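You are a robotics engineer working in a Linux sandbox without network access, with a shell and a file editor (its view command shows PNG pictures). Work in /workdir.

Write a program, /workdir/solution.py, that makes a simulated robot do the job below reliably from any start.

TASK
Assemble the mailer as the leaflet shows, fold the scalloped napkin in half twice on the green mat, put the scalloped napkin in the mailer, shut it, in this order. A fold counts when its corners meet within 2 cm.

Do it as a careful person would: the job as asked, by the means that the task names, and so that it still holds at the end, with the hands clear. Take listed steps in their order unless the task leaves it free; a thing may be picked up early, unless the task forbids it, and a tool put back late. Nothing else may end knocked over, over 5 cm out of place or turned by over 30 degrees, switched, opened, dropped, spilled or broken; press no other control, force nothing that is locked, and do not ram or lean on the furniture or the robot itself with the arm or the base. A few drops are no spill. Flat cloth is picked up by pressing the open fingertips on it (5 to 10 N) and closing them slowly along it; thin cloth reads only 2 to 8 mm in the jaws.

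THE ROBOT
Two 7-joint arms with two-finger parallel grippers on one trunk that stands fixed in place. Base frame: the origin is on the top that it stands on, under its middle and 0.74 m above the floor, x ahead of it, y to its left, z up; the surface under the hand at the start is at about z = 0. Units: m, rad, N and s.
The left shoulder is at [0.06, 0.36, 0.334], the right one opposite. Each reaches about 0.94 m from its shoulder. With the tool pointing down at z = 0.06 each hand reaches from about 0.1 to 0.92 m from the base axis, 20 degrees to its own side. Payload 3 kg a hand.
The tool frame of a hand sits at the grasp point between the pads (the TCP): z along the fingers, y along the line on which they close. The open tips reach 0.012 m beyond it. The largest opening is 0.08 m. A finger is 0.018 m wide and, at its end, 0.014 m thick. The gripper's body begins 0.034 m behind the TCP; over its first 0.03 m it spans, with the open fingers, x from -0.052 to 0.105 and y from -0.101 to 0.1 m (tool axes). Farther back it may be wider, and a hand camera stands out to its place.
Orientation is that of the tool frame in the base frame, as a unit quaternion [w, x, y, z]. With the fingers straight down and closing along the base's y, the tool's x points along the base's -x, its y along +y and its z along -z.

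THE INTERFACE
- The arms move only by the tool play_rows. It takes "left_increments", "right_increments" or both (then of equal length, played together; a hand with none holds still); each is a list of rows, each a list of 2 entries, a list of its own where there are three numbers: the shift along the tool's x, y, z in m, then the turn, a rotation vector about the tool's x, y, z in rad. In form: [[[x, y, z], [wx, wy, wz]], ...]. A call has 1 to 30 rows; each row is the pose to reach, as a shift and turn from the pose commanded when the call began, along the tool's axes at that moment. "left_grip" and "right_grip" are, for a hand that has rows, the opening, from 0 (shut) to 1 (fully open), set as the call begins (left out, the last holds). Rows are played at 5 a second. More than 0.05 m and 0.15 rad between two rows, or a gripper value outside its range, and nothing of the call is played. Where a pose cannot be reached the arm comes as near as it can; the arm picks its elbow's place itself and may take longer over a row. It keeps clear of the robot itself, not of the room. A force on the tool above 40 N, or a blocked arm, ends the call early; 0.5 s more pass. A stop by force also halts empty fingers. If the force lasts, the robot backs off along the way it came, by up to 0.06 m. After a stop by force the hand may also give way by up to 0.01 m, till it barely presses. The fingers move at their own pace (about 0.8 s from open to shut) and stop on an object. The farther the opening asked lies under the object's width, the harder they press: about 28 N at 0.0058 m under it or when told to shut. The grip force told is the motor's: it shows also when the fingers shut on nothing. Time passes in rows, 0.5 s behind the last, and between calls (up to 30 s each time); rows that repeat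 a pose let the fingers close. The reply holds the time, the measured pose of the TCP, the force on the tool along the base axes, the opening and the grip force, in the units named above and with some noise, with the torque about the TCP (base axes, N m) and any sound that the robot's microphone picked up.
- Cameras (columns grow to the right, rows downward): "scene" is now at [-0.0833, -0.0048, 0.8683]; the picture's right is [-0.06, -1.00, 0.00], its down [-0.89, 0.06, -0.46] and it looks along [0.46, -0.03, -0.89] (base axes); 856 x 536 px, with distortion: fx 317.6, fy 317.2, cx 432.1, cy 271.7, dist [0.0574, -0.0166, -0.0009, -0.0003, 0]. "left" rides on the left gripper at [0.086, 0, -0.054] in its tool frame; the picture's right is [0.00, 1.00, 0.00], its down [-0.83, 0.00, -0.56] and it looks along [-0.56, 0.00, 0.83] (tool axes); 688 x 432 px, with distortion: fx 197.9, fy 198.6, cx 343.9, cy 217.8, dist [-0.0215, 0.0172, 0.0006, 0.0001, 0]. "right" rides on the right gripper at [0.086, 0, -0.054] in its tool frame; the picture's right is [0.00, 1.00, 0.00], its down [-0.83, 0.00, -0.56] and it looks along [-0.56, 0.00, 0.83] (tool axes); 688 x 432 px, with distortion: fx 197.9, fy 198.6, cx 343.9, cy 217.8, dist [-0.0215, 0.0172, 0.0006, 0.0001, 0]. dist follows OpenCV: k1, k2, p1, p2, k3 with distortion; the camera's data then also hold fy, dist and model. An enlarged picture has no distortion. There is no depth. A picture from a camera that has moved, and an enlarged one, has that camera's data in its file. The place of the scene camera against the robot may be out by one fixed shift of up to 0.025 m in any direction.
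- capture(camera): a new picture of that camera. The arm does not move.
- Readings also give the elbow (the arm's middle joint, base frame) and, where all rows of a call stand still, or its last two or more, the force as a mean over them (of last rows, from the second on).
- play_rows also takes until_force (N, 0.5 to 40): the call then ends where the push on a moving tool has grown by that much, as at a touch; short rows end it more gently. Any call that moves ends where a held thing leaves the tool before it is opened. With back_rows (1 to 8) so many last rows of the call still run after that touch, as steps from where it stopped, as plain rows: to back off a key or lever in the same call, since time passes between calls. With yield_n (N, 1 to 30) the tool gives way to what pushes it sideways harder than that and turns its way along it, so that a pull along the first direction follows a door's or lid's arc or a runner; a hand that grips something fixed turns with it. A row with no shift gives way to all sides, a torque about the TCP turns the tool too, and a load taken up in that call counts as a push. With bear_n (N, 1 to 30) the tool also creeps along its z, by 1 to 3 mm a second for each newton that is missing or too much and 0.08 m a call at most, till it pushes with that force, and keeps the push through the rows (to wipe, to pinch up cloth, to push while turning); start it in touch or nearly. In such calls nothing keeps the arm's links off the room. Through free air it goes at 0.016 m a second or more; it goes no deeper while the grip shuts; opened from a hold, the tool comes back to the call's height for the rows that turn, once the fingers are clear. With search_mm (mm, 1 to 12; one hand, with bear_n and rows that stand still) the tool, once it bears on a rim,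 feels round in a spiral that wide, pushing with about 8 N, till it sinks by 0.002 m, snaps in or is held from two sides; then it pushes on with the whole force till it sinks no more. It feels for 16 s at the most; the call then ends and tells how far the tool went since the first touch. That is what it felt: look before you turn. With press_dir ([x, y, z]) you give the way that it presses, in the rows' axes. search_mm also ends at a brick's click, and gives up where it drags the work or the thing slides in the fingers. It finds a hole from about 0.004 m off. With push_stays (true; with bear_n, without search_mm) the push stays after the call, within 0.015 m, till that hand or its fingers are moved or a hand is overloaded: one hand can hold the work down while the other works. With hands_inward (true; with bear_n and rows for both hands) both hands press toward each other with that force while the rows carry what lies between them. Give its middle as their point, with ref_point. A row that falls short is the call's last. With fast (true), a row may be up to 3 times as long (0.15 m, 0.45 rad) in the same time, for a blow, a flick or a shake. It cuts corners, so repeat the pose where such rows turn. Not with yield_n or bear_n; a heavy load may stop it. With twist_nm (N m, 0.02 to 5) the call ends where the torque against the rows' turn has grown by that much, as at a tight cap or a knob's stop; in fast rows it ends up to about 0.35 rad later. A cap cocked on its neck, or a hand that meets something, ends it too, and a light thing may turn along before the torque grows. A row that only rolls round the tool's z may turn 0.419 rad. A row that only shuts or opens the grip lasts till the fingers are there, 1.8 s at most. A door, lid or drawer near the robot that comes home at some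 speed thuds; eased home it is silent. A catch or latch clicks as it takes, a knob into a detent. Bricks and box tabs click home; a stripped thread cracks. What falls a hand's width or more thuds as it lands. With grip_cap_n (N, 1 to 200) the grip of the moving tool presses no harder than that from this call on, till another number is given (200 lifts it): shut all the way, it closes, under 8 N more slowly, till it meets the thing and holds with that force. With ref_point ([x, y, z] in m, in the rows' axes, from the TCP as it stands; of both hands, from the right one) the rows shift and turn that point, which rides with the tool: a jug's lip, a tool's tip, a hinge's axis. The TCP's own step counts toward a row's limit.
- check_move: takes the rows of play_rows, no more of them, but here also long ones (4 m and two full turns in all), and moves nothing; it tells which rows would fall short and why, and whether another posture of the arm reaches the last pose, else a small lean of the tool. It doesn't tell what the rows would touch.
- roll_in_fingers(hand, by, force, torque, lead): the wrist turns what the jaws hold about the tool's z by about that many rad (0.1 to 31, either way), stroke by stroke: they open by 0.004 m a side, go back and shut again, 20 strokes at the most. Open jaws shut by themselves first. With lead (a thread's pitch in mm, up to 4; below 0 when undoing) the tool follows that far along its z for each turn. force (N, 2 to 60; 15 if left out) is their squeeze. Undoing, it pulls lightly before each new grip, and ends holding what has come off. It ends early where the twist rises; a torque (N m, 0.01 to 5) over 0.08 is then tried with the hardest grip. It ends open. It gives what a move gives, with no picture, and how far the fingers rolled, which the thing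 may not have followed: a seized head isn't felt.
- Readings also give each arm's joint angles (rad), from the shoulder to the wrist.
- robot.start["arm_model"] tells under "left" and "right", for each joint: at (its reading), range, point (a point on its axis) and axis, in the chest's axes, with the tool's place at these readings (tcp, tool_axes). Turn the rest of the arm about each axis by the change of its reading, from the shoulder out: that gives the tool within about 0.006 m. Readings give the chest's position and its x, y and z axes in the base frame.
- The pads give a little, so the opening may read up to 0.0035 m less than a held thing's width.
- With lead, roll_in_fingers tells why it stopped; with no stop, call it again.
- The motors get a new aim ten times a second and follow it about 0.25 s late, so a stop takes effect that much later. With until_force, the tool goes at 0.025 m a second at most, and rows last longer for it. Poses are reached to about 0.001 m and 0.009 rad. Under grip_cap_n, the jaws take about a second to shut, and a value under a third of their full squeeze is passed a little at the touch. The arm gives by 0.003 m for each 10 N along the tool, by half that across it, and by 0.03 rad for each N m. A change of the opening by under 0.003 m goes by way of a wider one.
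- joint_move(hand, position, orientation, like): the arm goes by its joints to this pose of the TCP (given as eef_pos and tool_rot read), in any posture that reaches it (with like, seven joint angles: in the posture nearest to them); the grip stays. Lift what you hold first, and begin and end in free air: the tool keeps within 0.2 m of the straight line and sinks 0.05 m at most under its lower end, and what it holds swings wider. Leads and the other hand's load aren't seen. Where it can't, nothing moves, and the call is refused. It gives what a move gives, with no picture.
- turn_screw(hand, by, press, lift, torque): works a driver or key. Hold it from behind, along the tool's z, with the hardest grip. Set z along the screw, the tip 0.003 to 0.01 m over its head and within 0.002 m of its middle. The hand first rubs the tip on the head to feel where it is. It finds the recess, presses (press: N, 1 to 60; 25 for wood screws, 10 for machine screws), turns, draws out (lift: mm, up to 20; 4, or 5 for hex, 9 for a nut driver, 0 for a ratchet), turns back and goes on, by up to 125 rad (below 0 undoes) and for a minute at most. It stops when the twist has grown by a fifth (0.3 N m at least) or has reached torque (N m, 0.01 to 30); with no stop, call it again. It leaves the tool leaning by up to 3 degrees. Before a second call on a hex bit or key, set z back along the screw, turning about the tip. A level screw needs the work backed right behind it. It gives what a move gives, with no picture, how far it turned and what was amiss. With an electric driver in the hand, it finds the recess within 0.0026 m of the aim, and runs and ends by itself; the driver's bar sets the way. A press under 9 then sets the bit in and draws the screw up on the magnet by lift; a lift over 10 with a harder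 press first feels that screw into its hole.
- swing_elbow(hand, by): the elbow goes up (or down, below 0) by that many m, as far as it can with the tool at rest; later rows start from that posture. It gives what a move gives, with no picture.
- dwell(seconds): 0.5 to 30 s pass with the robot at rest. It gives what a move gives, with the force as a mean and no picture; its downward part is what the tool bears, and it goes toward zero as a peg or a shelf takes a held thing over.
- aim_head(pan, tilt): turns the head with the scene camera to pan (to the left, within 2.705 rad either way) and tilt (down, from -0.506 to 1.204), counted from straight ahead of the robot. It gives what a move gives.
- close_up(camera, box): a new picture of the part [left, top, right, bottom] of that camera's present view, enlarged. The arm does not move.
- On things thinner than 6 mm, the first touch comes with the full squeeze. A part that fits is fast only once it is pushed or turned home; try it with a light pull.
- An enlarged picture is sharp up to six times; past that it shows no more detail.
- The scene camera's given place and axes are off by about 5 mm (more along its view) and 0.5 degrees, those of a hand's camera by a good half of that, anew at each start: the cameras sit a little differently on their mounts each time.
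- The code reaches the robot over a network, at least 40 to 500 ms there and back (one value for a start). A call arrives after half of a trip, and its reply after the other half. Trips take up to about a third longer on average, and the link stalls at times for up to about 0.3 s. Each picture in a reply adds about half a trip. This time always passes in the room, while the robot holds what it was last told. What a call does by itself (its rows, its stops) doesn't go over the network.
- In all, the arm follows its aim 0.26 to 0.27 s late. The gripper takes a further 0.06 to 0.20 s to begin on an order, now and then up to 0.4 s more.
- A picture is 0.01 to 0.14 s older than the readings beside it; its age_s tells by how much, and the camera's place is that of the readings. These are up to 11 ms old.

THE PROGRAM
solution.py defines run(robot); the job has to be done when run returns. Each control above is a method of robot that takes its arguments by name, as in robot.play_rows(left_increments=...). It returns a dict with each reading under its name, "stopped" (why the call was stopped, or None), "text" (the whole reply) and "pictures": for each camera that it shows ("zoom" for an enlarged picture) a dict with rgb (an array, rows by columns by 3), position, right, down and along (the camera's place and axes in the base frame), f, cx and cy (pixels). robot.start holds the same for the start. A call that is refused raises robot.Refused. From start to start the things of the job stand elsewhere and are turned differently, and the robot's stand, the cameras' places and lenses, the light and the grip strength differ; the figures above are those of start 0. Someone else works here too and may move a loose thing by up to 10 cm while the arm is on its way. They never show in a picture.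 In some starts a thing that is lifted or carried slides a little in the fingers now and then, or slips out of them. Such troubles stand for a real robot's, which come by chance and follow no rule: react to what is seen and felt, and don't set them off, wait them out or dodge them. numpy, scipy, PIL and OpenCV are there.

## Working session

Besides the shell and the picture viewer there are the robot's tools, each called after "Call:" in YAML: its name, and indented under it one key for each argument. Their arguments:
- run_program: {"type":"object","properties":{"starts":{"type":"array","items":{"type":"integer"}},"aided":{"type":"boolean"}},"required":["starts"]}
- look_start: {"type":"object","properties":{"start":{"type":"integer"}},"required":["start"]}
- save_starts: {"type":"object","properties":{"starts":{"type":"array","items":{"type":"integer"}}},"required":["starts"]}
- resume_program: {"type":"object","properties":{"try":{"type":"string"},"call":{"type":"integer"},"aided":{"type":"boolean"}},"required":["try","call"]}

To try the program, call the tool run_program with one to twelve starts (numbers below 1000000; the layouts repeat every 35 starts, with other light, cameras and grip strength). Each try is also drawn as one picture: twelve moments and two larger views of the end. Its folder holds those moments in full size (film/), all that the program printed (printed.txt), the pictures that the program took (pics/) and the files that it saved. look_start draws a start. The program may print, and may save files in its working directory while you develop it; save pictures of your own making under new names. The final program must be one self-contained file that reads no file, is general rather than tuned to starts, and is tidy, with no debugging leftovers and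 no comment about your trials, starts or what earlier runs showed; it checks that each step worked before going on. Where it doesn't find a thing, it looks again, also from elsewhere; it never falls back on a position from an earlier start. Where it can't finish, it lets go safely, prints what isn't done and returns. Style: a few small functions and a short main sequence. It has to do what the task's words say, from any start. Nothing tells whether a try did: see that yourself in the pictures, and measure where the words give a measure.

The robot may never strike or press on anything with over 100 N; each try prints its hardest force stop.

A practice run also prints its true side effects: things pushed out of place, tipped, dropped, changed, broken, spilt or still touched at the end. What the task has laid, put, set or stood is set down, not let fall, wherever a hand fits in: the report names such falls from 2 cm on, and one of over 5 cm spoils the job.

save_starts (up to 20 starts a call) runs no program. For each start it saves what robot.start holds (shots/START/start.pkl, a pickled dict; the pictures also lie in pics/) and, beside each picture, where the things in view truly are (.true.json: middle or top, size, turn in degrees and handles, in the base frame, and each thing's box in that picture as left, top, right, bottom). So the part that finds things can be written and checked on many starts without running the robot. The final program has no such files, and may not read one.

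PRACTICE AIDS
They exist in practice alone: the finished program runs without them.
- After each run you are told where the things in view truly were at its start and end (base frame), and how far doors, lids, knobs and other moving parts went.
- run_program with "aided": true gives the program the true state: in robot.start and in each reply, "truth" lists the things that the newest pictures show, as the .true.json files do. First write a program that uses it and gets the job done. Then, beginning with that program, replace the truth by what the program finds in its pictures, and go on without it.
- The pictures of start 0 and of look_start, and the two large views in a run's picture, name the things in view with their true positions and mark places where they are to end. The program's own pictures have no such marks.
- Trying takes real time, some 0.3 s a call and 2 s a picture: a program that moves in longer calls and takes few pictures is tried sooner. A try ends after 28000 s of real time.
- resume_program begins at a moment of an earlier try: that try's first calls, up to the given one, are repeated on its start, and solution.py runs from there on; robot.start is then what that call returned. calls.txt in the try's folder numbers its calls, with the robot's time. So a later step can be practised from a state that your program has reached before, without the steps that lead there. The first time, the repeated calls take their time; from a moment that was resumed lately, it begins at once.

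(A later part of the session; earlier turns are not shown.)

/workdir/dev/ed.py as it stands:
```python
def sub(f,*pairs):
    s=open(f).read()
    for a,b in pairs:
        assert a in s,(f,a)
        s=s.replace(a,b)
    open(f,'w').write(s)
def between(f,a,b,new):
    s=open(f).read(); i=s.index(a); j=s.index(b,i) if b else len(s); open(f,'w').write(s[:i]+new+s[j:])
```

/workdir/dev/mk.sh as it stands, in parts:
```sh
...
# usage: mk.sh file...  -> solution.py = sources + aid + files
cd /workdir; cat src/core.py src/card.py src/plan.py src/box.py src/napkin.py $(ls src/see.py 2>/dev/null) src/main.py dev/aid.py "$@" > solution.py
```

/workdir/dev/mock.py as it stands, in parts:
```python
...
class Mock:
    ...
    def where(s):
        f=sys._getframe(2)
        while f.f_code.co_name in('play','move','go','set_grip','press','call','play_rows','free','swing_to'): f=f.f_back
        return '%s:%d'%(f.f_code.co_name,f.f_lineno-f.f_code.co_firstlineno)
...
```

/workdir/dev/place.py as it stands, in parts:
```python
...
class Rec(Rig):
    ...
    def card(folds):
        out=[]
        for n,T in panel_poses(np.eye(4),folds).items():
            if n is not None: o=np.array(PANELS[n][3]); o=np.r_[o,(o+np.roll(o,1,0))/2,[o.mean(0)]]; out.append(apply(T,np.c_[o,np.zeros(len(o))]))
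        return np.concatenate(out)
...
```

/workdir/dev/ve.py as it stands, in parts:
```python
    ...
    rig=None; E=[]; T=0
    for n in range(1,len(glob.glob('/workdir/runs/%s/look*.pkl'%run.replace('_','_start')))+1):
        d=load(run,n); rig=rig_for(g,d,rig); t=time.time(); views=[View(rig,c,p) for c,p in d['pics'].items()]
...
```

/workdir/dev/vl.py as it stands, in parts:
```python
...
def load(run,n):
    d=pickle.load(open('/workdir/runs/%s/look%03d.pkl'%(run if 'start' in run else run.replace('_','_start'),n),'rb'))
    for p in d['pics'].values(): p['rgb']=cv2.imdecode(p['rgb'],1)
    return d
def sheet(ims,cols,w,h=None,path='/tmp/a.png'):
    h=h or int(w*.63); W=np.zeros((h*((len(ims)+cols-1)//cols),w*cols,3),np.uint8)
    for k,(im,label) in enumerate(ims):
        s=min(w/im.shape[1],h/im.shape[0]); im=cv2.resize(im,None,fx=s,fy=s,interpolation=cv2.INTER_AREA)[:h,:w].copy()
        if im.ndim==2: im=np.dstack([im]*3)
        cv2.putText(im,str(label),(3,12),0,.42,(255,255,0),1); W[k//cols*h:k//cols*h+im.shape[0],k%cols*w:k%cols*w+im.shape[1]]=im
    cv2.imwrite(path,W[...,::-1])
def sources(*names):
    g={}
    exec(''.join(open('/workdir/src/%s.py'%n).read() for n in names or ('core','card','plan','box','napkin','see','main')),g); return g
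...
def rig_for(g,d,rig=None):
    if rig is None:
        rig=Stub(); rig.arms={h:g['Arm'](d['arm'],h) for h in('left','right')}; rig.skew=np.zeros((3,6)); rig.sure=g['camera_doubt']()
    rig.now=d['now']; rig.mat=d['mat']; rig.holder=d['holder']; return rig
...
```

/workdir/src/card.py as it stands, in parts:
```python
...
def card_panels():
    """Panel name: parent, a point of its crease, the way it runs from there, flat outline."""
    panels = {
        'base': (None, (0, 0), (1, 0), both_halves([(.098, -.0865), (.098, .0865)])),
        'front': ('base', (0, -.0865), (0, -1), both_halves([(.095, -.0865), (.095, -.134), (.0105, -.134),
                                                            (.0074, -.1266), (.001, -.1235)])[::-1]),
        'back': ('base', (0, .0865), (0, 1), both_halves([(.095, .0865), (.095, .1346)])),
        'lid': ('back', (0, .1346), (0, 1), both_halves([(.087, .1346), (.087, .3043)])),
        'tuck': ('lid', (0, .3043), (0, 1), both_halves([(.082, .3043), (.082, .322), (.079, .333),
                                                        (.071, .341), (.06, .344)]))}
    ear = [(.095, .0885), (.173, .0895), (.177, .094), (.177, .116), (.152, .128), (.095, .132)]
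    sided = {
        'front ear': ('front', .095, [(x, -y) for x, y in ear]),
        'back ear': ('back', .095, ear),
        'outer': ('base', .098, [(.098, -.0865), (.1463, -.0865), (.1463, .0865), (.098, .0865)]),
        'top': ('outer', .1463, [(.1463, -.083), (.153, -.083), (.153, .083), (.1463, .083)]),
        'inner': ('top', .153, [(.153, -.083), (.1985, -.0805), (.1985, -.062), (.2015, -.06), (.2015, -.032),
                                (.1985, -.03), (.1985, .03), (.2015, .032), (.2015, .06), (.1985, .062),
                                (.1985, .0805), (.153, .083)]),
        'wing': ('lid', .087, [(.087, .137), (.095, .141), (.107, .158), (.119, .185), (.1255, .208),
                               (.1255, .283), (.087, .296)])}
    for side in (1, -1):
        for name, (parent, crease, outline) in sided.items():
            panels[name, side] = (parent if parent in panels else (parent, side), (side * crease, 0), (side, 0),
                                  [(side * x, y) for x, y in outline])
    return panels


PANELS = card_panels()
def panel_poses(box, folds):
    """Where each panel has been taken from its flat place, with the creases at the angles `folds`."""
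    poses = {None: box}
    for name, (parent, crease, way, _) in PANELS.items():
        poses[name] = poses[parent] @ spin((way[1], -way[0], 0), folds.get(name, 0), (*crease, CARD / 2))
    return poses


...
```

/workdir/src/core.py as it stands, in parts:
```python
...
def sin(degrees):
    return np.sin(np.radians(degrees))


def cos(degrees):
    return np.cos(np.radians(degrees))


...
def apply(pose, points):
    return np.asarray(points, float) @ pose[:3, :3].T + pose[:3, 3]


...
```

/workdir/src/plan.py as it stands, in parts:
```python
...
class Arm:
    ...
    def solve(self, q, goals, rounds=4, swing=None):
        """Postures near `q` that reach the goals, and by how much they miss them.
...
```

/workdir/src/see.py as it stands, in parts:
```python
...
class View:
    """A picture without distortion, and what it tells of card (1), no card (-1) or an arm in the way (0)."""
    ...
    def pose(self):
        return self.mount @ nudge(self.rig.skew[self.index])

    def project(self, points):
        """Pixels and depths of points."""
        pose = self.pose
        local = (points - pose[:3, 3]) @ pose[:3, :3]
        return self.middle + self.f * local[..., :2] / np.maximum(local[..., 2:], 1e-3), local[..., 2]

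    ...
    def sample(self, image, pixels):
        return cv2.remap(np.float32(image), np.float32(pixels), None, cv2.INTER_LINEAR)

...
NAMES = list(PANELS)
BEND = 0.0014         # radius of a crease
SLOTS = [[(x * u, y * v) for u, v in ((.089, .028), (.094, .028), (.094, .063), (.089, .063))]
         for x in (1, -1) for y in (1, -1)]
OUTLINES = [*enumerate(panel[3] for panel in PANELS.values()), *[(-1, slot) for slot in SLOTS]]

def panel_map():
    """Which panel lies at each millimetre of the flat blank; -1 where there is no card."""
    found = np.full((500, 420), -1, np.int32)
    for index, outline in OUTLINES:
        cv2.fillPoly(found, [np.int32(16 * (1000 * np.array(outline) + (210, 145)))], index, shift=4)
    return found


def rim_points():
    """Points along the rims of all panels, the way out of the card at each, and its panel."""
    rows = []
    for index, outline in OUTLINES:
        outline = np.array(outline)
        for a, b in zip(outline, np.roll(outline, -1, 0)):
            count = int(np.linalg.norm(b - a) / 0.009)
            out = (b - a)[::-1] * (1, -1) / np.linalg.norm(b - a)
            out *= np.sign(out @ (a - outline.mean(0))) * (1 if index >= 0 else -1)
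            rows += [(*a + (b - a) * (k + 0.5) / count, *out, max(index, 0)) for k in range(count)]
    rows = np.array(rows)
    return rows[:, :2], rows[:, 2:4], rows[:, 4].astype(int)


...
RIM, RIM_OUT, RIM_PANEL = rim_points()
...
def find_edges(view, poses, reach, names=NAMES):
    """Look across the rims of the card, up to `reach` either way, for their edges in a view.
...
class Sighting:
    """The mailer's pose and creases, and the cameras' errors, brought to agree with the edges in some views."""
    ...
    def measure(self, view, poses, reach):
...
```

View /tmp/a.png

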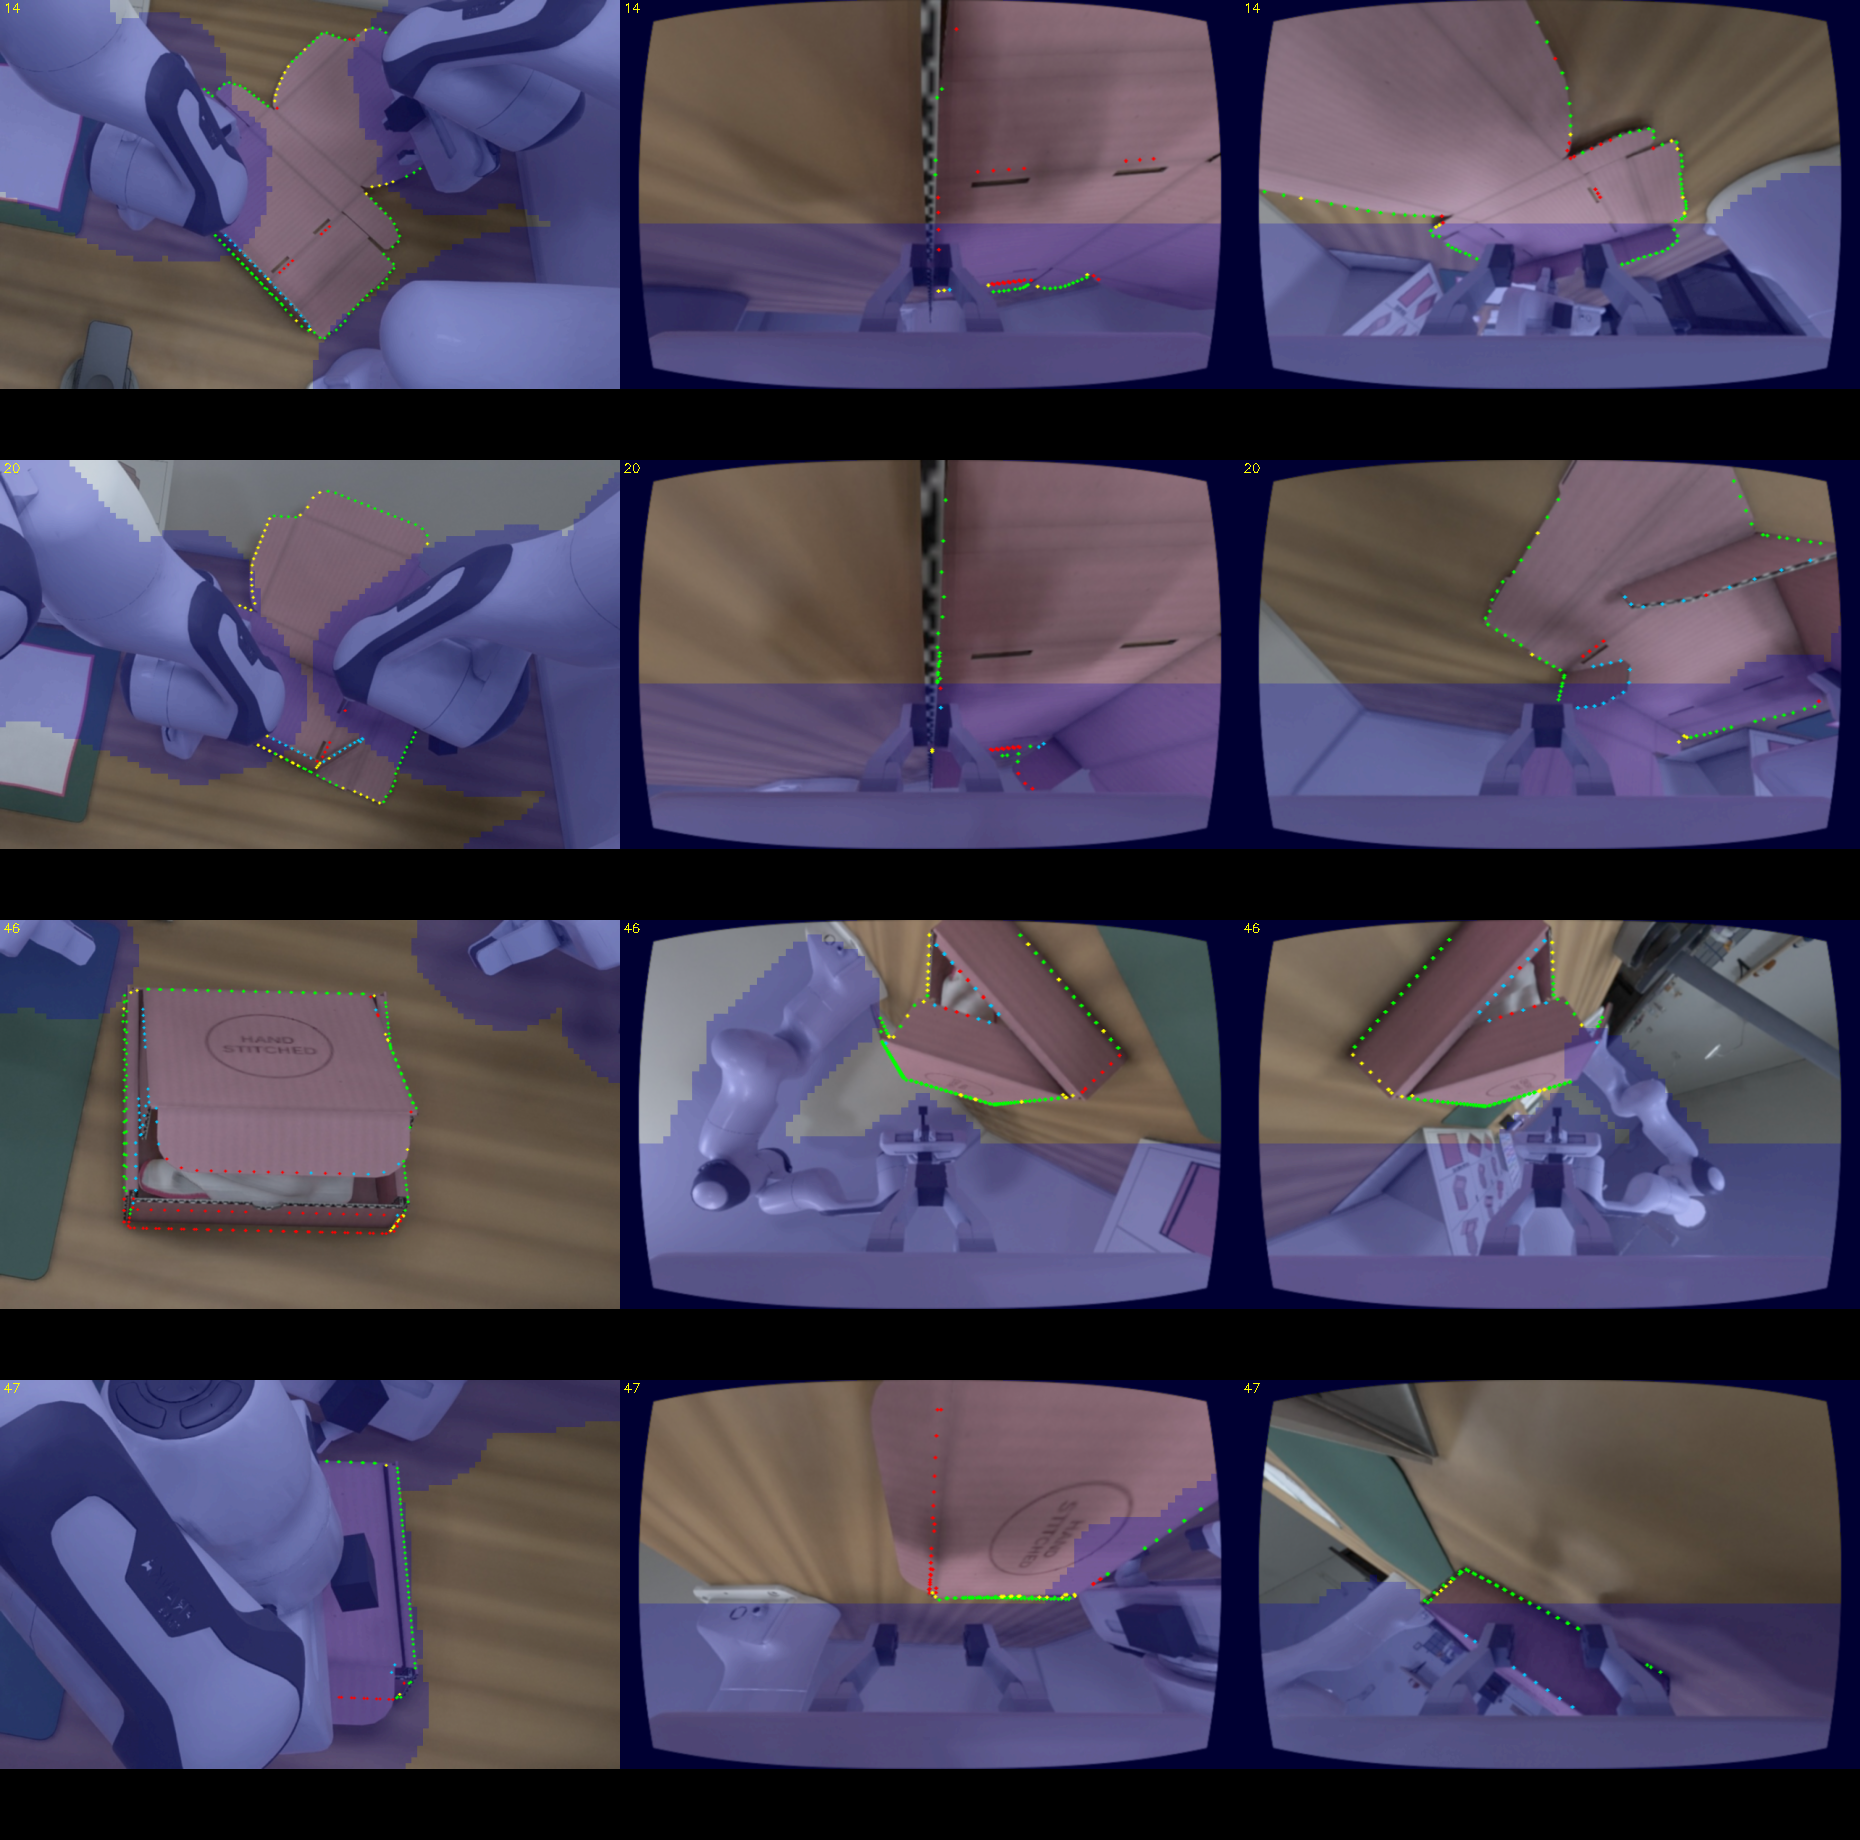

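```bash
cd /workdir; python3 - <<'E'
import json,numpy as np
for st in range(35):
    T={t['name']:t for t in json.load(open(f'shots/{st}/pics/000_scene.true.json'))['things']}
    m=T['mailer']; c=np.array(m['centre'][:2]); a=np.radians(m['yaw']); R=np.array([[np.cos(a),-np.sin(a)],[np.sin(a),np.cos(a)]])
    def p(n,i): return '%.1f'%(1000*((np.array(T['mailer '+n]['pivot'][:2])-c)@R)[i]) if 'mailer '+n in T else '-'
    if st<1: print(m, T['mailer lid'], T['scalloped napkin'])
    print(st,m.get('size'),*[p(n,1) for n in('front wall','back wall','lid','tuck flap')],*[p(n,0) for n in('right outer wall','right wall top','right inner wall','left outer wall','left wall top','left inner wall','right lid wing','right front ear')], T['scalloped napkin'].get('size') if 'scalloped napkin' in T else '')
E
```

```text
Traceback (most recent call last):
  File "<stdin>", line 6, in <module>
KeyError: 'mailer lid'
```

```bash
cd /workdir; python3 - <<'E'
import json,numpy as np,glob,pickle
def rep(st,T):
    m=T['mailer']; c=np.array(m['centre'][:2]); a=np.radians(m['yaw']); R=np.array([[np.cos(a),-np.sin(a)],[np.sin(a),np.cos(a)]])
    def p(n,i): return '%.0f'%(1000*((np.array(T['mailer '+n]['pivot'][:2])-c)@R)[i]) if 'mailer '+n in T else '-'
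    print(st,m.get('size'),*[p(n,1) for n in('front wall','back wall','lid','tuck flap')],'|',*[p(n,0) for n in('right outer wall','right wall top','right inner wall','left outer wall','left wall top','left inner wall','right lid wing','right front ear')], T['scalloped napkin'].get('size') if 'scalloped napkin' in T else '')
for st in range(35):
    T={}
    for f in glob.glob(f'shots/{st}/pics/*.true.json'): T.update({t['name']:t for t in json.load(open(f))['things']})
    if st<1: print(T['mailer'],T['scalloped napkin'])
    if 'mailer' in T: rep(st,T)
for f in glob.glob('runs/062_start*/look005.pkl'): rep(f[5:17],pickle.load(open(f,'rb'))['T'])
E
```

```text
{'name': 'mailer', 'centre': [0.413, -0.335, 0.002], 'size': [0.196, 0.173, 0.003], 'yaw': 133.0, 'tilt': 0, 'foot_top_z': [0.0, 0.003], 'box': [-146, -91, -79, 28]} {'name': 'scalloped napkin', 'centre': [0.366, 0.079, 0.003], 'corners': [[0.237, 0.201, 0.004], [0.243, -0.044, 0.004], [0.49, -0.039, 0.004], [0.484, 0.205, 0.004]], 'top_z': 0.004, 'own_corners': [[0.237, 0.201, 0.004], [0.243, -0.044, 0.004], [0.49, -0.039, 0.004], [0.484, 0.205, 0.004]], 'lies_open': 1.0, 'box': [228, -21, 454, -10]}
0 [0.196, 0.173, 0.003] -86 86 - - | 98 146 - -98 -146 -154 - 94 None
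1 [0.196, 0.173, 0.003] -86 86 - - | 98 146 153 -98 -146 -153 - 95 None
2 [0.196, 0.173, 0.003] -86 - - - | 98 146 153 -98 -146 -153 - 94 None
3 [0.196, 0.173, 0.003] -87 - - - | 98 147 154 -98 -147 -153 - 94 None
4 [0.196, 0.173, 0.003] - 86 134 304 | - - - -98 -146 -153 88 - None
5 [0.196, 0.173, 0.003] - 86 134 304 | - - - -98 -146 -153 - - None
6 [0.196, 0.173, 0.003] -86 86 - - | 98 146 153 -99 -147 -154 - 94 None
7 [0.196, 0.173, 0.003] -86 86 - - | 98 - - -98 -146 -153 - 95 None
8 [0.196, 0.173, 0.003] -87 86 - - | 98 146 153 -98 -146 -153 - 95 None
9 [0.196, 0.173, 0.003] -86 87 134 - | 98 146 - -98 -146 -153 - 94 None
10 [0.196, 0.173, 0.003] -87 86 - - | 98 - - -99 -147 -154 - 94 None
11 [0.196, 0.173, 0.003] -87 86 - - | 98 147 153 -99 -147 -153 - 95 None
12 [0.196, 0.173, 0.003] -87 86 - - | 98 146 - -99 -147 -154 - 94 None
13 [0.196, 0.173, 0.003] - 86 135 304 | 98 - - -98 -147 -153 85 - None
14 [0.196, 0.173, 0.003] - 86 134 304 | - - - -98 -146 - 88 - None
15 [0.196, 0.173, 0.003] -87 86 135 - | 98 146 153 -99 - -154 86 94 None
16 [0.196, 0.173, 0.003] -87 86 - - | 99 147 - -98 -146 -153 - 95 None
17 [0.196, 0.173, 0.003] -87 86 - - | - - - -98 -146 -153 - - None
18 [0.196, 0.173, 0.003] -87 86 135 - | 98 - - -99 -146 -154 - - None
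19 [0.196, 0.173, 0.003] - 86 135 305 | 98 - - -98 -146 -153 88 - None
20 [0.196, 0.173, 0.003] - 86 134 304 | 98 146 152 - - -153 87 - None
21 [0.196, 0.173, 0.003] -87 87 134 - | 98 147 - -98 -146 -152 - - None
22 [0.196, 0.173, 0.003] - 87 135 305 | - - - -99 -146 -153 - - None
23 [0.196, 0.173, 0.003] - 86 134 304 | - - - -98 -146 -153 87 - None
24 [0.196, 0.173, 0.003] - 87 135 304 | 99 - - -98 -146 -153 86 - None
25 [0.196, 0.173, 0.003] -86 87 135 - | 99 - - -98 -146 -153 - - None
26 [0.196, 0.173, 0.003] -86 86 - - | - - - -98 -146 -153 - 96 None
27 [0.196, 0.173, 0.003] -86 87 135 - | - - - -98 -146 -153 - - None
28 [0.196, 0.173, 0.003] - 86 134 305 | - - - -98 -146 -153 86 - None
29 [0.196, 0.173, 0.003] -86 87 - - | - - - -99 -147 -154 - - None
30 [0.196, 0.173, 0.003] -87 - - - | - - - -98 -146 -152 - 95 None
31 [0.196, 0.173, 0.003] -87 87 135 - | 98 - - -98 -147 -153 - 95 None
32 [0.196, 0.173, 0.003] -86 86 134 304 | - - - -99 -147 -154 89 - None
33 [0.196, 0.173, 0.003] - 87 134 304 | 98 146 152 - - - 85 - None
34 [0.196, 0.173, 0.003] -86 86 - - | - - - -98 -147 -153 - 95 None
062_start33/ [0.196, 0.173, 0.003] -87 87 134 304 | 98 146 152 -98 -146 -153 85 95 None
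062_start14/ [0.196, 0.173, 0.003] -87 86 134 304 | 98 146 154 -98 -146 -153 88 94 None
062_start24/ [0.196, 0.173, 0.003] -86 87 135 304 | 99 146 - -98 -146 -153 86 - None
062_start12/ [0.196, 0.173, 0.003] -87 86 135 - | 98 146 153 -99 -147 -154 - 94 None
062_start8/l [0.196, 0.173, 0.003] -87 86 134 - | 98 146 153 -98 -146 -153 - 95 None
062_start13/ [0.196, 0.173, 0.003] -86 86 135 304 | 98 147 153 -98 -147 -153 85 96 None
062_start6/l [0.196, 0.173, 0.003] -86 86 - - | 98 146 153 -99 -147 -154 - 94 None
062_start2/l [0.196, 0.173, 0.003] -86 86 134 - | 98 146 153 -98 -146 -153 - 94 None
062_start22/ [0.196, 0.173, 0.003] -87 87 135 305 | 98 146 152 -99 -146 -153 - 95 None
062_start20/ [0.196, 0.173, 0.003] -87 86 134 304 | 98 146 152 -99 -147 -153 87 94 None
062_start0/l [0.196, 0.173, 0.003] -86 86 134 - | 98 146 153 -98 -146 -154 87 94 None
062_start4/l [0.196, 0.173, 0.003] -87 86 134 304 | 98 146 153 -98 -146 -153 88 95 None
```

```bash
cd /workdir; cat >> dev/vl.py <<'E'
def calibrated(g,run,upto=9):
    rig=None
    for n in range(1,upto+1):
        d=load(run,n); rig=rig_for(g,d,rig); rig.clicked=set(); views=[g['View'](rig,c,p) for c,p in d['pics'].items()]; box,fo=d['truth']; rig.box,rig.folds=d['guess']
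        if n==1: b=g['search_place'](views[:1],box,rig.folds,.04,4); rig.skew[0,:3]=(box-b)[:3,3]@views[0].pose[:3,:3]
        s=g['sight'](rig,views)
        if s.share>.75: rig.skew,rig.sure=s.skew,s.sure
    return rig
E
cat > /tmp/q.py <<'E'
import sys,time; sys.path.insert(0,'dev')
from vl import *
g=sources(); globals().update(g)
ims=[]
for run,n,c in(('062_8',3,'right'),('062_12',3,'right'),('062_24',3,'right'),('062_22',3,'right')):
    rig=calibrated(g,run,6); d=load(run,n); rig=rig_for(g,d,rig); v=View(rig,c,d['pics'][c]); box=d['truth'][0]
    Y,X=np.mgrid[-.15:.16:.0006,-.21:.21:.0006]; im=v.sample(v.rgb,v.project(apply(box,np.dstack([X,Y,0*X+.003])))[0]); im=np.uint8(255*(im/255).clip(0,1)**.7)
    for i,o in OUTLINES: cv2.polylines(im,[np.int32(8*(np.array(o)+(.21,.15))/.0006)],True,(0,255,0),1,cv2.LINE_AA,3)
    ims.append((im,run))
sheet(ims,2,700,520)
E
python3 /tmp/q.py
```

```text
(no output)
```

View /tmp/a.png

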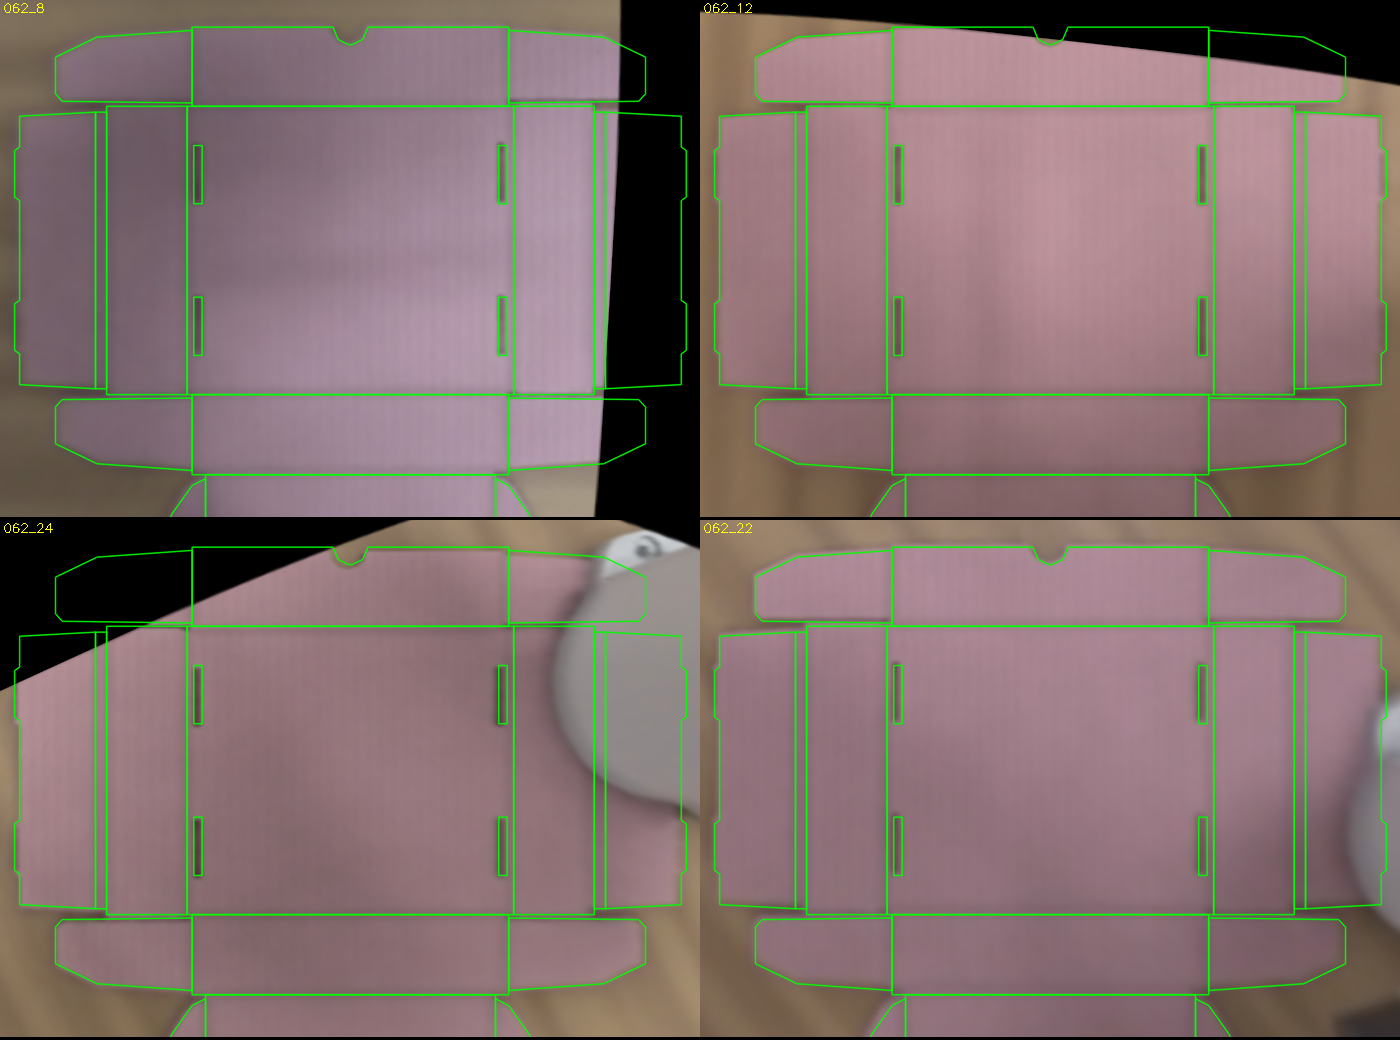

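```bash
cd /workdir; python3 - <<'E'
import sys; sys.path.insert(0,'dev')
from ed import *
between('src/see.py','SLOTS = [','def panel_map','\n\n')
sub('src/see.py',("""    for index, outline in OUTLINES:
        cv2.fill""","""    for index, (*_, outline) in enumerate(PANELS.values()):
        cv2.fill"""),("""    for index, outline in OUTLINES:
        outline =""","""    for index, (*_, outline) in enumerate(PANELS.values()):
        outline ="""),(" * (1 if index >= 0 else -1)",""),("max(index, 0))","index)"))
E
cat > /tmp/q.py <<'E'
import sys,time; sys.path.insert(0,'dev')
from vl import *
g=sources(); globals().update(g); np.set_printoptions(precision=1,suppress=True,linewidth=200)
acc={}
for run in('062_8','062_12','062_24','062_22','062_0','062_2','062_4','062_13','062_14','062_20','062_33','062_6'):
    rig=calibrated(g,run,6)
    for n in range(2,7):
        d=load(run,n); rig=rig_for(g,d,rig); views=[View(rig,c,p) for c,p in d['pics'].items()]; s=Sighting(rig,views,d['truth'][0],d['guess'][1]); k=rig.skew; rig.skew=s.skew
        for v in views:
            P,pan,way,off,noise,ag=find_edges(v,panel_poses(s.box,s.folds),.003); L=apply(np.linalg.inv(s.box),P)
            for l,o,w,nz in zip(L,off,way,noise):
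                if np.isfinite(o) and nz<.001:
                    i=np.argmin(np.linalg.norm(RIM-(abs(l[0]),l[1]),axis=1)); acc.setdefault(i,[]).append(o/np.hypot(*w[:2]))
        rig.skew=k
last=None
for i in sorted(acc):
    if RIM_PANEL[i]!=last: print('\n',NAMES[RIM_PANEL[i]],end=': '); last=RIM_PANEL[i]
    if len(acc[i])>10: print('(%.0f,%.0f)%+.1f'%(*RIM[i]*1000,1000*np.median(acc[i])),end=' ')
E
python3 /tmp/q.py
```

```text
 front: (15,-134)-0.1 (25,-134)+0.0 (34,-134)+0.0 (43,-134)-0.1 (53,-134)-0.0 (62,-134)-0.0 (72,-134)-0.1 (81,-134)-0.0 (90,-134)-0.2 
 lid: (87,139)+6.2 (87,300)+0.6 (82,304)+0.5 
 tuck: (82,313)+0.1 (80,328)+0.6 (75,337)+0.2 (66,342)+0.4 (55,344)+0.1 (46,344)+0.2 (37,344)-0.0 (28,344)-0.1 (18,344)+0.0 (9,344)+0.1 (-0,344)-0.1 
 ('front ear', 1): (158,-89)+0.7 (168,-89)+0.6 (177,-100)-0.2 (177,-110)-0.2 (173,-118)-0.1 (164,-122)-0.1 (156,-126)-0.0 (147,-128)+0.1 (138,-129)+0.0 (128,-130)+0.2 (119,-130)+0.0 (109,-131)+0.1 (100,-132)+0.2 
 ('back ear', 1): (168,89)+0.4 (177,100)-0.1 (177,110)-0.2 (173,118)+0.2 (164,122)+0.1 (156,126)+0.1 (147,128)+0.3 (138,129)+0.6 (128,130)+0.3 (119,130)+0.4 (109,131)+0.3 (100,132)+0.6 
 ('outer', 1): 
 ('inner', 1): (158,-83)+0.0 (167,-82)+0.4 (176,-82)+0.4 (185,-81)+0.4 (194,-81)+0.2 (198,-76)-0.1 (198,-67)+0.1 (202,-55)-0.2 (202,-46)-0.3 (202,-37)-0.3 (198,-25)+0.4 (198,-15)-0.0 (198,-5)-0.1 (198,5)-0.1 (198,15)-0.1 (198,25)+0.4 (202,37)-0.3 (202,46)-0.2 (202,55)-0.3 (198,67)-0.0 (198,76)-0.1 (194,81)+0.6 (185,81)+0.9 (176,82)+0.7 (167,82)+0.1 (158,83)+0.3 
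 ('wing', 1): (98,145)+2.0 (104,154)+1.8 (109,162)+1.0 (113,172)+1.0 (117,180)+0.5 (121,191)-0.1 (124,202)+0.5 (126,213)+0.1 (126,222)+0.1 (126,231)+0.1 (126,241)+0.1 (126,250)-0.0 (126,260)-0.0 (126,269)+0.0 (126,278)-0.1 (121,285)-0.4 (111,288)-0.2 (101,291)-0.2 (92,294)+0.1 
```

```bash
cd /workdir; python3 - <<'E'
import sys; sys.path.insert(0,'dev')
from ed import *
sub('src/card.py',("[(.087, .137), (.095, .141), (.107, .158), (.119, .185), (.1255, .208),","[(.087, .135), (.096, .139), (.1085, .157), (.1197, .185), (.1255, .208),"))
import pickle,glob,numpy as np
for run in('062_start8','062_start22'):
  for f in sorted(glob.glob('runs/%s/look*.pkl'%run)):
    d=pickle.load(open(f,'rb')); m=d['T']['mailer']; print(f[-6:-4],m['n']>=d['n'],m['centre'][2],m['tilt'],m.get('foot_top_z'),end=' | ') if m['tilt'] or m['n']<d['n'] or m['foot_top_z'][1]>.003 else 0
  print()
E
python3 dev/ve.py 062_8 062_22 | cut -c1-110
```

```text
26 True 0.003 1 [0.0, 0.006] | 28 True 0.003 0 [0.0, 0.005] | 31 True 0.002 1 [0.0, 0.005] | 
30 True 0.002 0 [0.0, 0.004] | 33 True 0.002 1 [0.0, 0.005] | 
9 achie raise_fron [-1.7  0.1] -0.2 doubt 0.6 share 0.71 {}
14 move_ crease_bac [-0.2  3.1] -0.0 doubt 0.5 share 0.90 {}
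15 move_ crease_bac [-0.3  2.7] 0.0 doubt 0.5 share 0.92 {}
18 appro fold_ears [-1.1  1.1] -0.2 doubt 0.7 share 0.78 {}
20 achie fold_ears [0.9 2.9] -0.7 doubt 0.6 share 0.93 {rf:(61,91,8,20)}
25 achie fold_ears [-1.6  0.3] 0.1 doubt 0.6 share 0.91 {rf:(88,76,11,1),lf:(90,95,22,0)}
27 achie close_side [-1.8  1.4] 0.0 doubt 0.7 share 0.84 {}
28 move_ close_side [2.  0.8] -0.4 doubt 0.7 share 0.83 {}
30 achie close_side [1.8 0.7] 0.1 doubt 0.7 share 0.79 {}
31 move_ fold_wing [1.8 2. ] 0.1 doubt 0.7 share 0.76 {}
32 achie fold_wing [0.9 1.3] -0.1 doubt 0.7 share 0.78 {}
34 move_ fold_wing [-1.3  0.4] 0.2 doubt 0.7 share 0.79 {}
36 achie fold_wing [-1.8  1.7] 0.2 doubt 0.8 share 0.87 {}
37 move_ fold_tuck [-2.1  0.7] -0.0 doubt 0.7 share 0.91 {}
38 achie fold_tuck [-2.1  2.4] -0.4 doubt 0.7 share 0.93 {T:(56,61,44,0)}
39 appro pack [-0.4  0.9] -0.1 doubt 0.6 share 0.82 {lw:(59,66,22,3)}
42 fold_ pack [1.3 2. ] -0.5 doubt 0.6 share 0.92 {}
44 move_ shut_lid [2.1 1.1] 0.1 doubt 0.6 share 0.94 {}
45 appro shut_lid [1.9 2.1] -0.2 doubt 0.7 share 0.87 {}
46 shut_ shut_lid [ 1.5 -3.9] -0.0 doubt 0.8 share 0.82 {}
47 achie shut_lid [0.4 1.1] -0.5 doubt 1.1 share 0.78 {T:(25,90,1,2)}
48 run pack [1.3 2.2] -0.5 doubt 0.8 share 0.91 {}
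== 062_8 rms [1.2 1.5 0.3] median [1.1 1.  0.2] 0.23s/look
6 appro raise_fron [-2.2 -0.2] 0.1 doubt 0.6 share 0.95 {}
20 achie crease_bac [0.2 1.3] 0.1 doubt 0.7 share 0.79 {}
24 achie fold_ears [-1.2  1.8] -0.7 doubt 0.6 share 0.89 {}
29 achie close_side [0.6 0.4] -0.4 doubt 0.7 share 0.73 {}
38 achie fold_tuck [-0.9  0.1] 0.1 doubt 0.6 share 0.97 {T:(56,61,33,1)}
43 appro shut_lid [-0.3  1.1] -0.3 doubt 0.6 share 0.88 {rf:(90,97,16,0)}
47 achie shut_lid [0.3 1.3] -0.0 doubt 0.8 share 0.92 {L:(93,87,48,5)}
48 run pack [0.  1.8] -0.2 doubt 0.7 share 0.91 {L:(93,87,126,19)}
== 062_22 rms [0.9 0.9 0.3] median [0.6 0.7 0.2] 0.13s/look
```

```bash
cd /workdir; cat > /tmp/q.py <<'E'
import sys,time; sys.path.insert(0,'dev')
from vl import *
g=sources(); globals().update(g); np.set_printoptions(precision=1,suppress=True,linewidth=200)
# batch calibration with the box at its true place; extra: focal scale, cx, cy
for run in('062_8','062_22','062_12','062_24'):
    rig=calibrated(g,run,6); print(run,'filter',(rig.skew*1000).ravel())
    D=[load(run,n) for n in range(1,27)]
    for extra in(0,1):
      V=[[View(rig_for(g,d,rig),c,p) for c,p in d['pics'].items()] for d in D]; ex=np.zeros((3,3)); base=[[ (v.f,v.middle.copy()) for v in vs] for vs in V]
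      for it in range(3):
        rows=[[],[],[]]
        for d,vs,bs in zip(D,V,base):
            box,fo=d['truth']; s=Sighting.__new__(Sighting); s.box=box; poses=panel_poses(box,{**d['guess'][1],**fo})
            for v,(f0,m0) in zip(vs,bs):
                v.f=f0*(1+ex[v.index,0]); v.middle=m0+f0*ex[v.index,1:]
                sl,off,noise,w,pan,ag=s.measure(v,poses,.004); P,_,way,_,_,_=find_edges(v,poses,.004)
                if not len(P): continue
                loc=(P-v.pose[:3,3])@v.pose[:3,:3]; wl=way@v.pose[:3,:3]
                J=np.c_[sl[:,-18:][:,6*v.index:6*v.index+6],(wl[:,:2]*loc[:,:2]).sum(1),wl[:,0]*loc[:,2],wl[:,1]*loc[:,2]]
                rows[v.index].append(np.c_[J,off,noise,w][(w>0)&~ag])
        out=''
        for i in range(3):
            A=np.concatenate(rows[i]); J,o,nz=A[:,:6+3*extra],A[:,9],A[:,10]; w=1/nz**2/(1+(o/nz/2)**2)**2
            ch=np.linalg.solve((J.T*w)@J+np.eye(J.shape[1])*1e5,J.T@(w*o)); rig.skew[i]+=ch[:6]; ex[i,:3*extra]+=ch[6:]; out+=' mad %.2f mean %.2f'%(1000*np.median(abs(o)),1000*np.median(o))
      print('   truth ',(rig.skew*1000).ravel(),(ex*1000).ravel() if extra else '',out)
E
python3 /tmp/q.py
```

```text
062_8 filter [22.1  7.4 -0.3  0.9  9.8  1.4  2.3  2.9 -2.9  0.9 -6.  -5.8 -0.5  1.8 -0.2  5.6  7.   1.3]
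   truth  [18.6 14.3  0.7  6.6 13.1 -1.   2.5  3.4 -3.3  1.8 -4.6 -4.7  0.4  3.8 -0.3  8.3  6.8 -1.7]   mad 0.48 mean 0.03 mad 1.19 mean 0.85 mad 1.33 mean 0.34
   truth  [17.1 16.  -3.   7.5 14.9 -1.4  1.5  4.  -1.4  4.2 -3.5 -4.3 -0.1  4.5 -0.1  5.4  1.9 -2.7] [ 5.2  0.2  0.7 -7.3 -3.7 -0.3 -2.8 -9.2  4.5]  mad 0.47 mean 0.07 mad 1.09 mean 0.81 mad 1.10 mean 0.33
062_22 filter [-23.7  11.5   4.7  -3.8  -4.3  -3.5   1.3   1.6  -0.9   4.4  -0.6   0.3   0.5  -0.6  -0.7  -0.4  -2.6   3.8]
   truth  [-22.    8.5   3.9  -6.8  -5.3  -1.4   0.4   3.5  -1.1   6.7  -1.6  -0.3  -1.   -0.8  -1.   -0.7  -1.4   3.1]   mad 0.52 mean 0.22 mad 1.17 mean 0.71 mad 1.01 mean 0.78
   truth  [-24.1   7.6   3.5 -10.1  -9.   -1.2   0.4   3.6  -2.2   8.8  -3.1  -0.   -2.    0.1  -0.7  -4.6  -2.4   4.1] [-1.5 -5.9  2.3  3.9 -0.4 -3.7 -2.6 -4.4  8.1]  mad 0.50 mean 0.24 mad 1.01 mean 0.52 mad 0.82 mean 0.50
062_12 filter [10.7 -3.   5.3  1.2  4.6  1.6  0.6  2.   0.3  0.9  3.  -7.5 -1.3 -2.1  2.3  6.7  1.3  1.3]
   truth  [12.8 -1.6  5.2  2.2  2.9  0.4  1.2  2.2  0.9  0.4  2.9 -7.4 -0.7 -1.9  1.7  5.7  0.9 -2.3]   mad 0.34 mean -0.02 mad 1.30 mean 0.91 mad 0.81 mean 0.25
   truth  [12.6 -2.4  7.9  0.3  0.9  0.3  0.8  2.1  4.   2.6  4.6 -7.7 -1.3 -1.2  0.8  1.7 -1.4 -2.5] [ -3.9  -2.    1.  -11.7  -1.1  -1.2   2.4  -5.9   6.6]  mad 0.33 mean -0.01 mad 1.17 mean 0.68 mad 0.73 mean 0.23
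062_24 filter [15.6  2.8 18.4  0.2  5.4 -4.2 -0.2  3.7 -5.6  6.9 -3.2  0.4  1.5 -2.5 -0.3  0.1  1.   2.4]
   truth  [20.3  4.7 16.8  2.3  0.3 -4.1 -0.8  4.4 -6.9  6.5 -0.3  1.2  1.2 -1.6 -0.   1.   1.3  0. ]   mad 0.49 mean 0.15 mad 1.21 mean 0.41 mad 1.07 mean 0.25
   truth  [19.8  4.9 16.8  6.3 -3.  -4.8 -1.8  5.2 -5.1  6.8  1.1  0.7 -0.1 -0.5 -1.5  1.2 -4.  -0. ] [  0.5  -4.1  -3.9  -7.5  -2.    2.2   4.5 -11.9   2.4]  mad 0.47 mean 0.17 mad 1.06 mean 0.47 mad 0.78 mean 0.17
```

```bash
cd /workdir; cat > /tmp/q.py <<'E'
import sys,time; sys.path.insert(0,'dev')
from vl import *
g=sources(); globals().update(g); np.set_printoptions(precision=1,suppress=True,linewidth=200)
R=[]
for run in('062_8','062_22','062_12','062_24'):
    rig=calibrated(g,run,6)
    D=[load(run,n) for n in range(1,45)]; V=[[View(rig_for(g,d,rig),c,p) for c,p in d['pics'].items()] for d in D]
    for it in range(3):
        rows=[[],[],[]]
        for n,(d,vs) in enumerate(zip(D,V)):
            box,fo=d['truth']; s=Sighting.__new__(Sighting); s.box=box; poses=panel_poses(box,{**d['guess'][1],**fo})
            for v in vs:
                sl,off,noise,w,pan,ag=s.measure(v,poses,.004); P,_,way,_,_,_=find_edges(v,poses,.004)
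                if not len(P): continue
                rows[v.index].append(np.c_[sl[:,-18:][:,6*v.index:6*v.index+6],off,noise][(w>0)&~ag])
                if it==2:
                    F=np.array([poses[k] for k in NAMES])[pan]; L=np.einsum('nij,ni->nj',F[:,:3,:3],P-F[:,:3,3]); i=np.array([np.argmin(np.linalg.norm(RIM-l[:2],axis=1)+(RIM_PANEL!=p)) for l,p in zip(L,pan)])
                    thick=(way*F[:,:3,2]).sum(1)*np.where(L[:,2]>.001,-1,1)*3   # how far the far face sticks out, mm
                    R.append(np.c_[np.full(len(P),v.index),off*1000,thick,abs(RIM_OUT[i,0]),RIM_CREASE[i],v.project(P)[1]/v.f*1000,np.full(len(P),n),pan][(w>0)&~ag])
        for i in range(3):
            A=np.concatenate(rows[i]); J,o,nz=A[:,:6],A[:,6],A[:,7]; w=1/nz**2/(1+(o/nz/2)**2)**2
            rig.skew[i]+=np.linalg.solve((J.T*w)@J+np.eye(6)*1e5,J.T@(w*o))
R=np.concatenate(R); cam,o,th,ox,cr,px,n,pan=R.T
def st(m): return '%5d %+.2f/%.2f'%(m.sum(),np.median(o[m]),np.median(abs(o[m]-np.median(o[m])))) if m.sum()>20 else ' '*16
for name,c in(('scene',cam==0),('wrist<.8',(cam>0)&(px<.8)),('wrist<1.5',(cam>0)&(px>.8)&(px<1.5)),('wrist>',(cam>0)&(px>1.5))):
    print(name,'crease',st(c&(cr==1)))
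    for nm,k in(('  out=x',ox>.8),('  out=y',ox<.5)): print(nm,*[st(c&k&(cr==0)&(th>a)&(th<=b)) for a,b in((-9,-1.5),(-1.5,0),(0,1),(1,2),(2,9))])
E
python3 /tmp/q.py
```

```text
scene crease  7916 -0.24/0.47
  out=x  1220 -0.00/0.46  2073 +0.15/0.51  1220 +0.21/0.50  1249 +0.14/0.45   230 -0.04/0.38
  out=y  1474 +0.19/0.48  1431 +0.27/0.44  1413 +0.29/0.44  1380 +0.59/0.69  1328 -0.06/0.40
wrist<.8 crease  2948 -0.14/0.64
  out=x    50 -1.03/0.73   119 -0.07/0.79   263 +0.41/0.76    93 +0.49/0.61   141 -0.10/1.07
  out=y   210 -0.17/0.97    91 -0.66/1.13    90 +1.05/0.90   193 +1.31/0.69   422 +0.57/1.26
wrist<1.5 crease  3955 +0.05/0.93
  out=x  1547 -0.14/0.85   640 +0.24/0.90   194 +0.80/1.04   182 +1.18/0.74   143 +1.84/1.00
  out=y  1254 +0.08/0.96   557 +0.90/1.09   288 +1.33/0.82   939 +1.73/0.76   740 +0.76/0.98
wrist> crease  5706 +1.25/1.56
  out=x  2590 -0.19/0.79  1157 +1.17/1.13   483 +1.63/0.96   177 +1.74/0.84   428 +2.06/1.06
  out=y  2263 +0.16/1.00  1008 +1.43/1.20   572 +1.18/1.07   393 +1.70/1.17   658 +1.46/1.52
```

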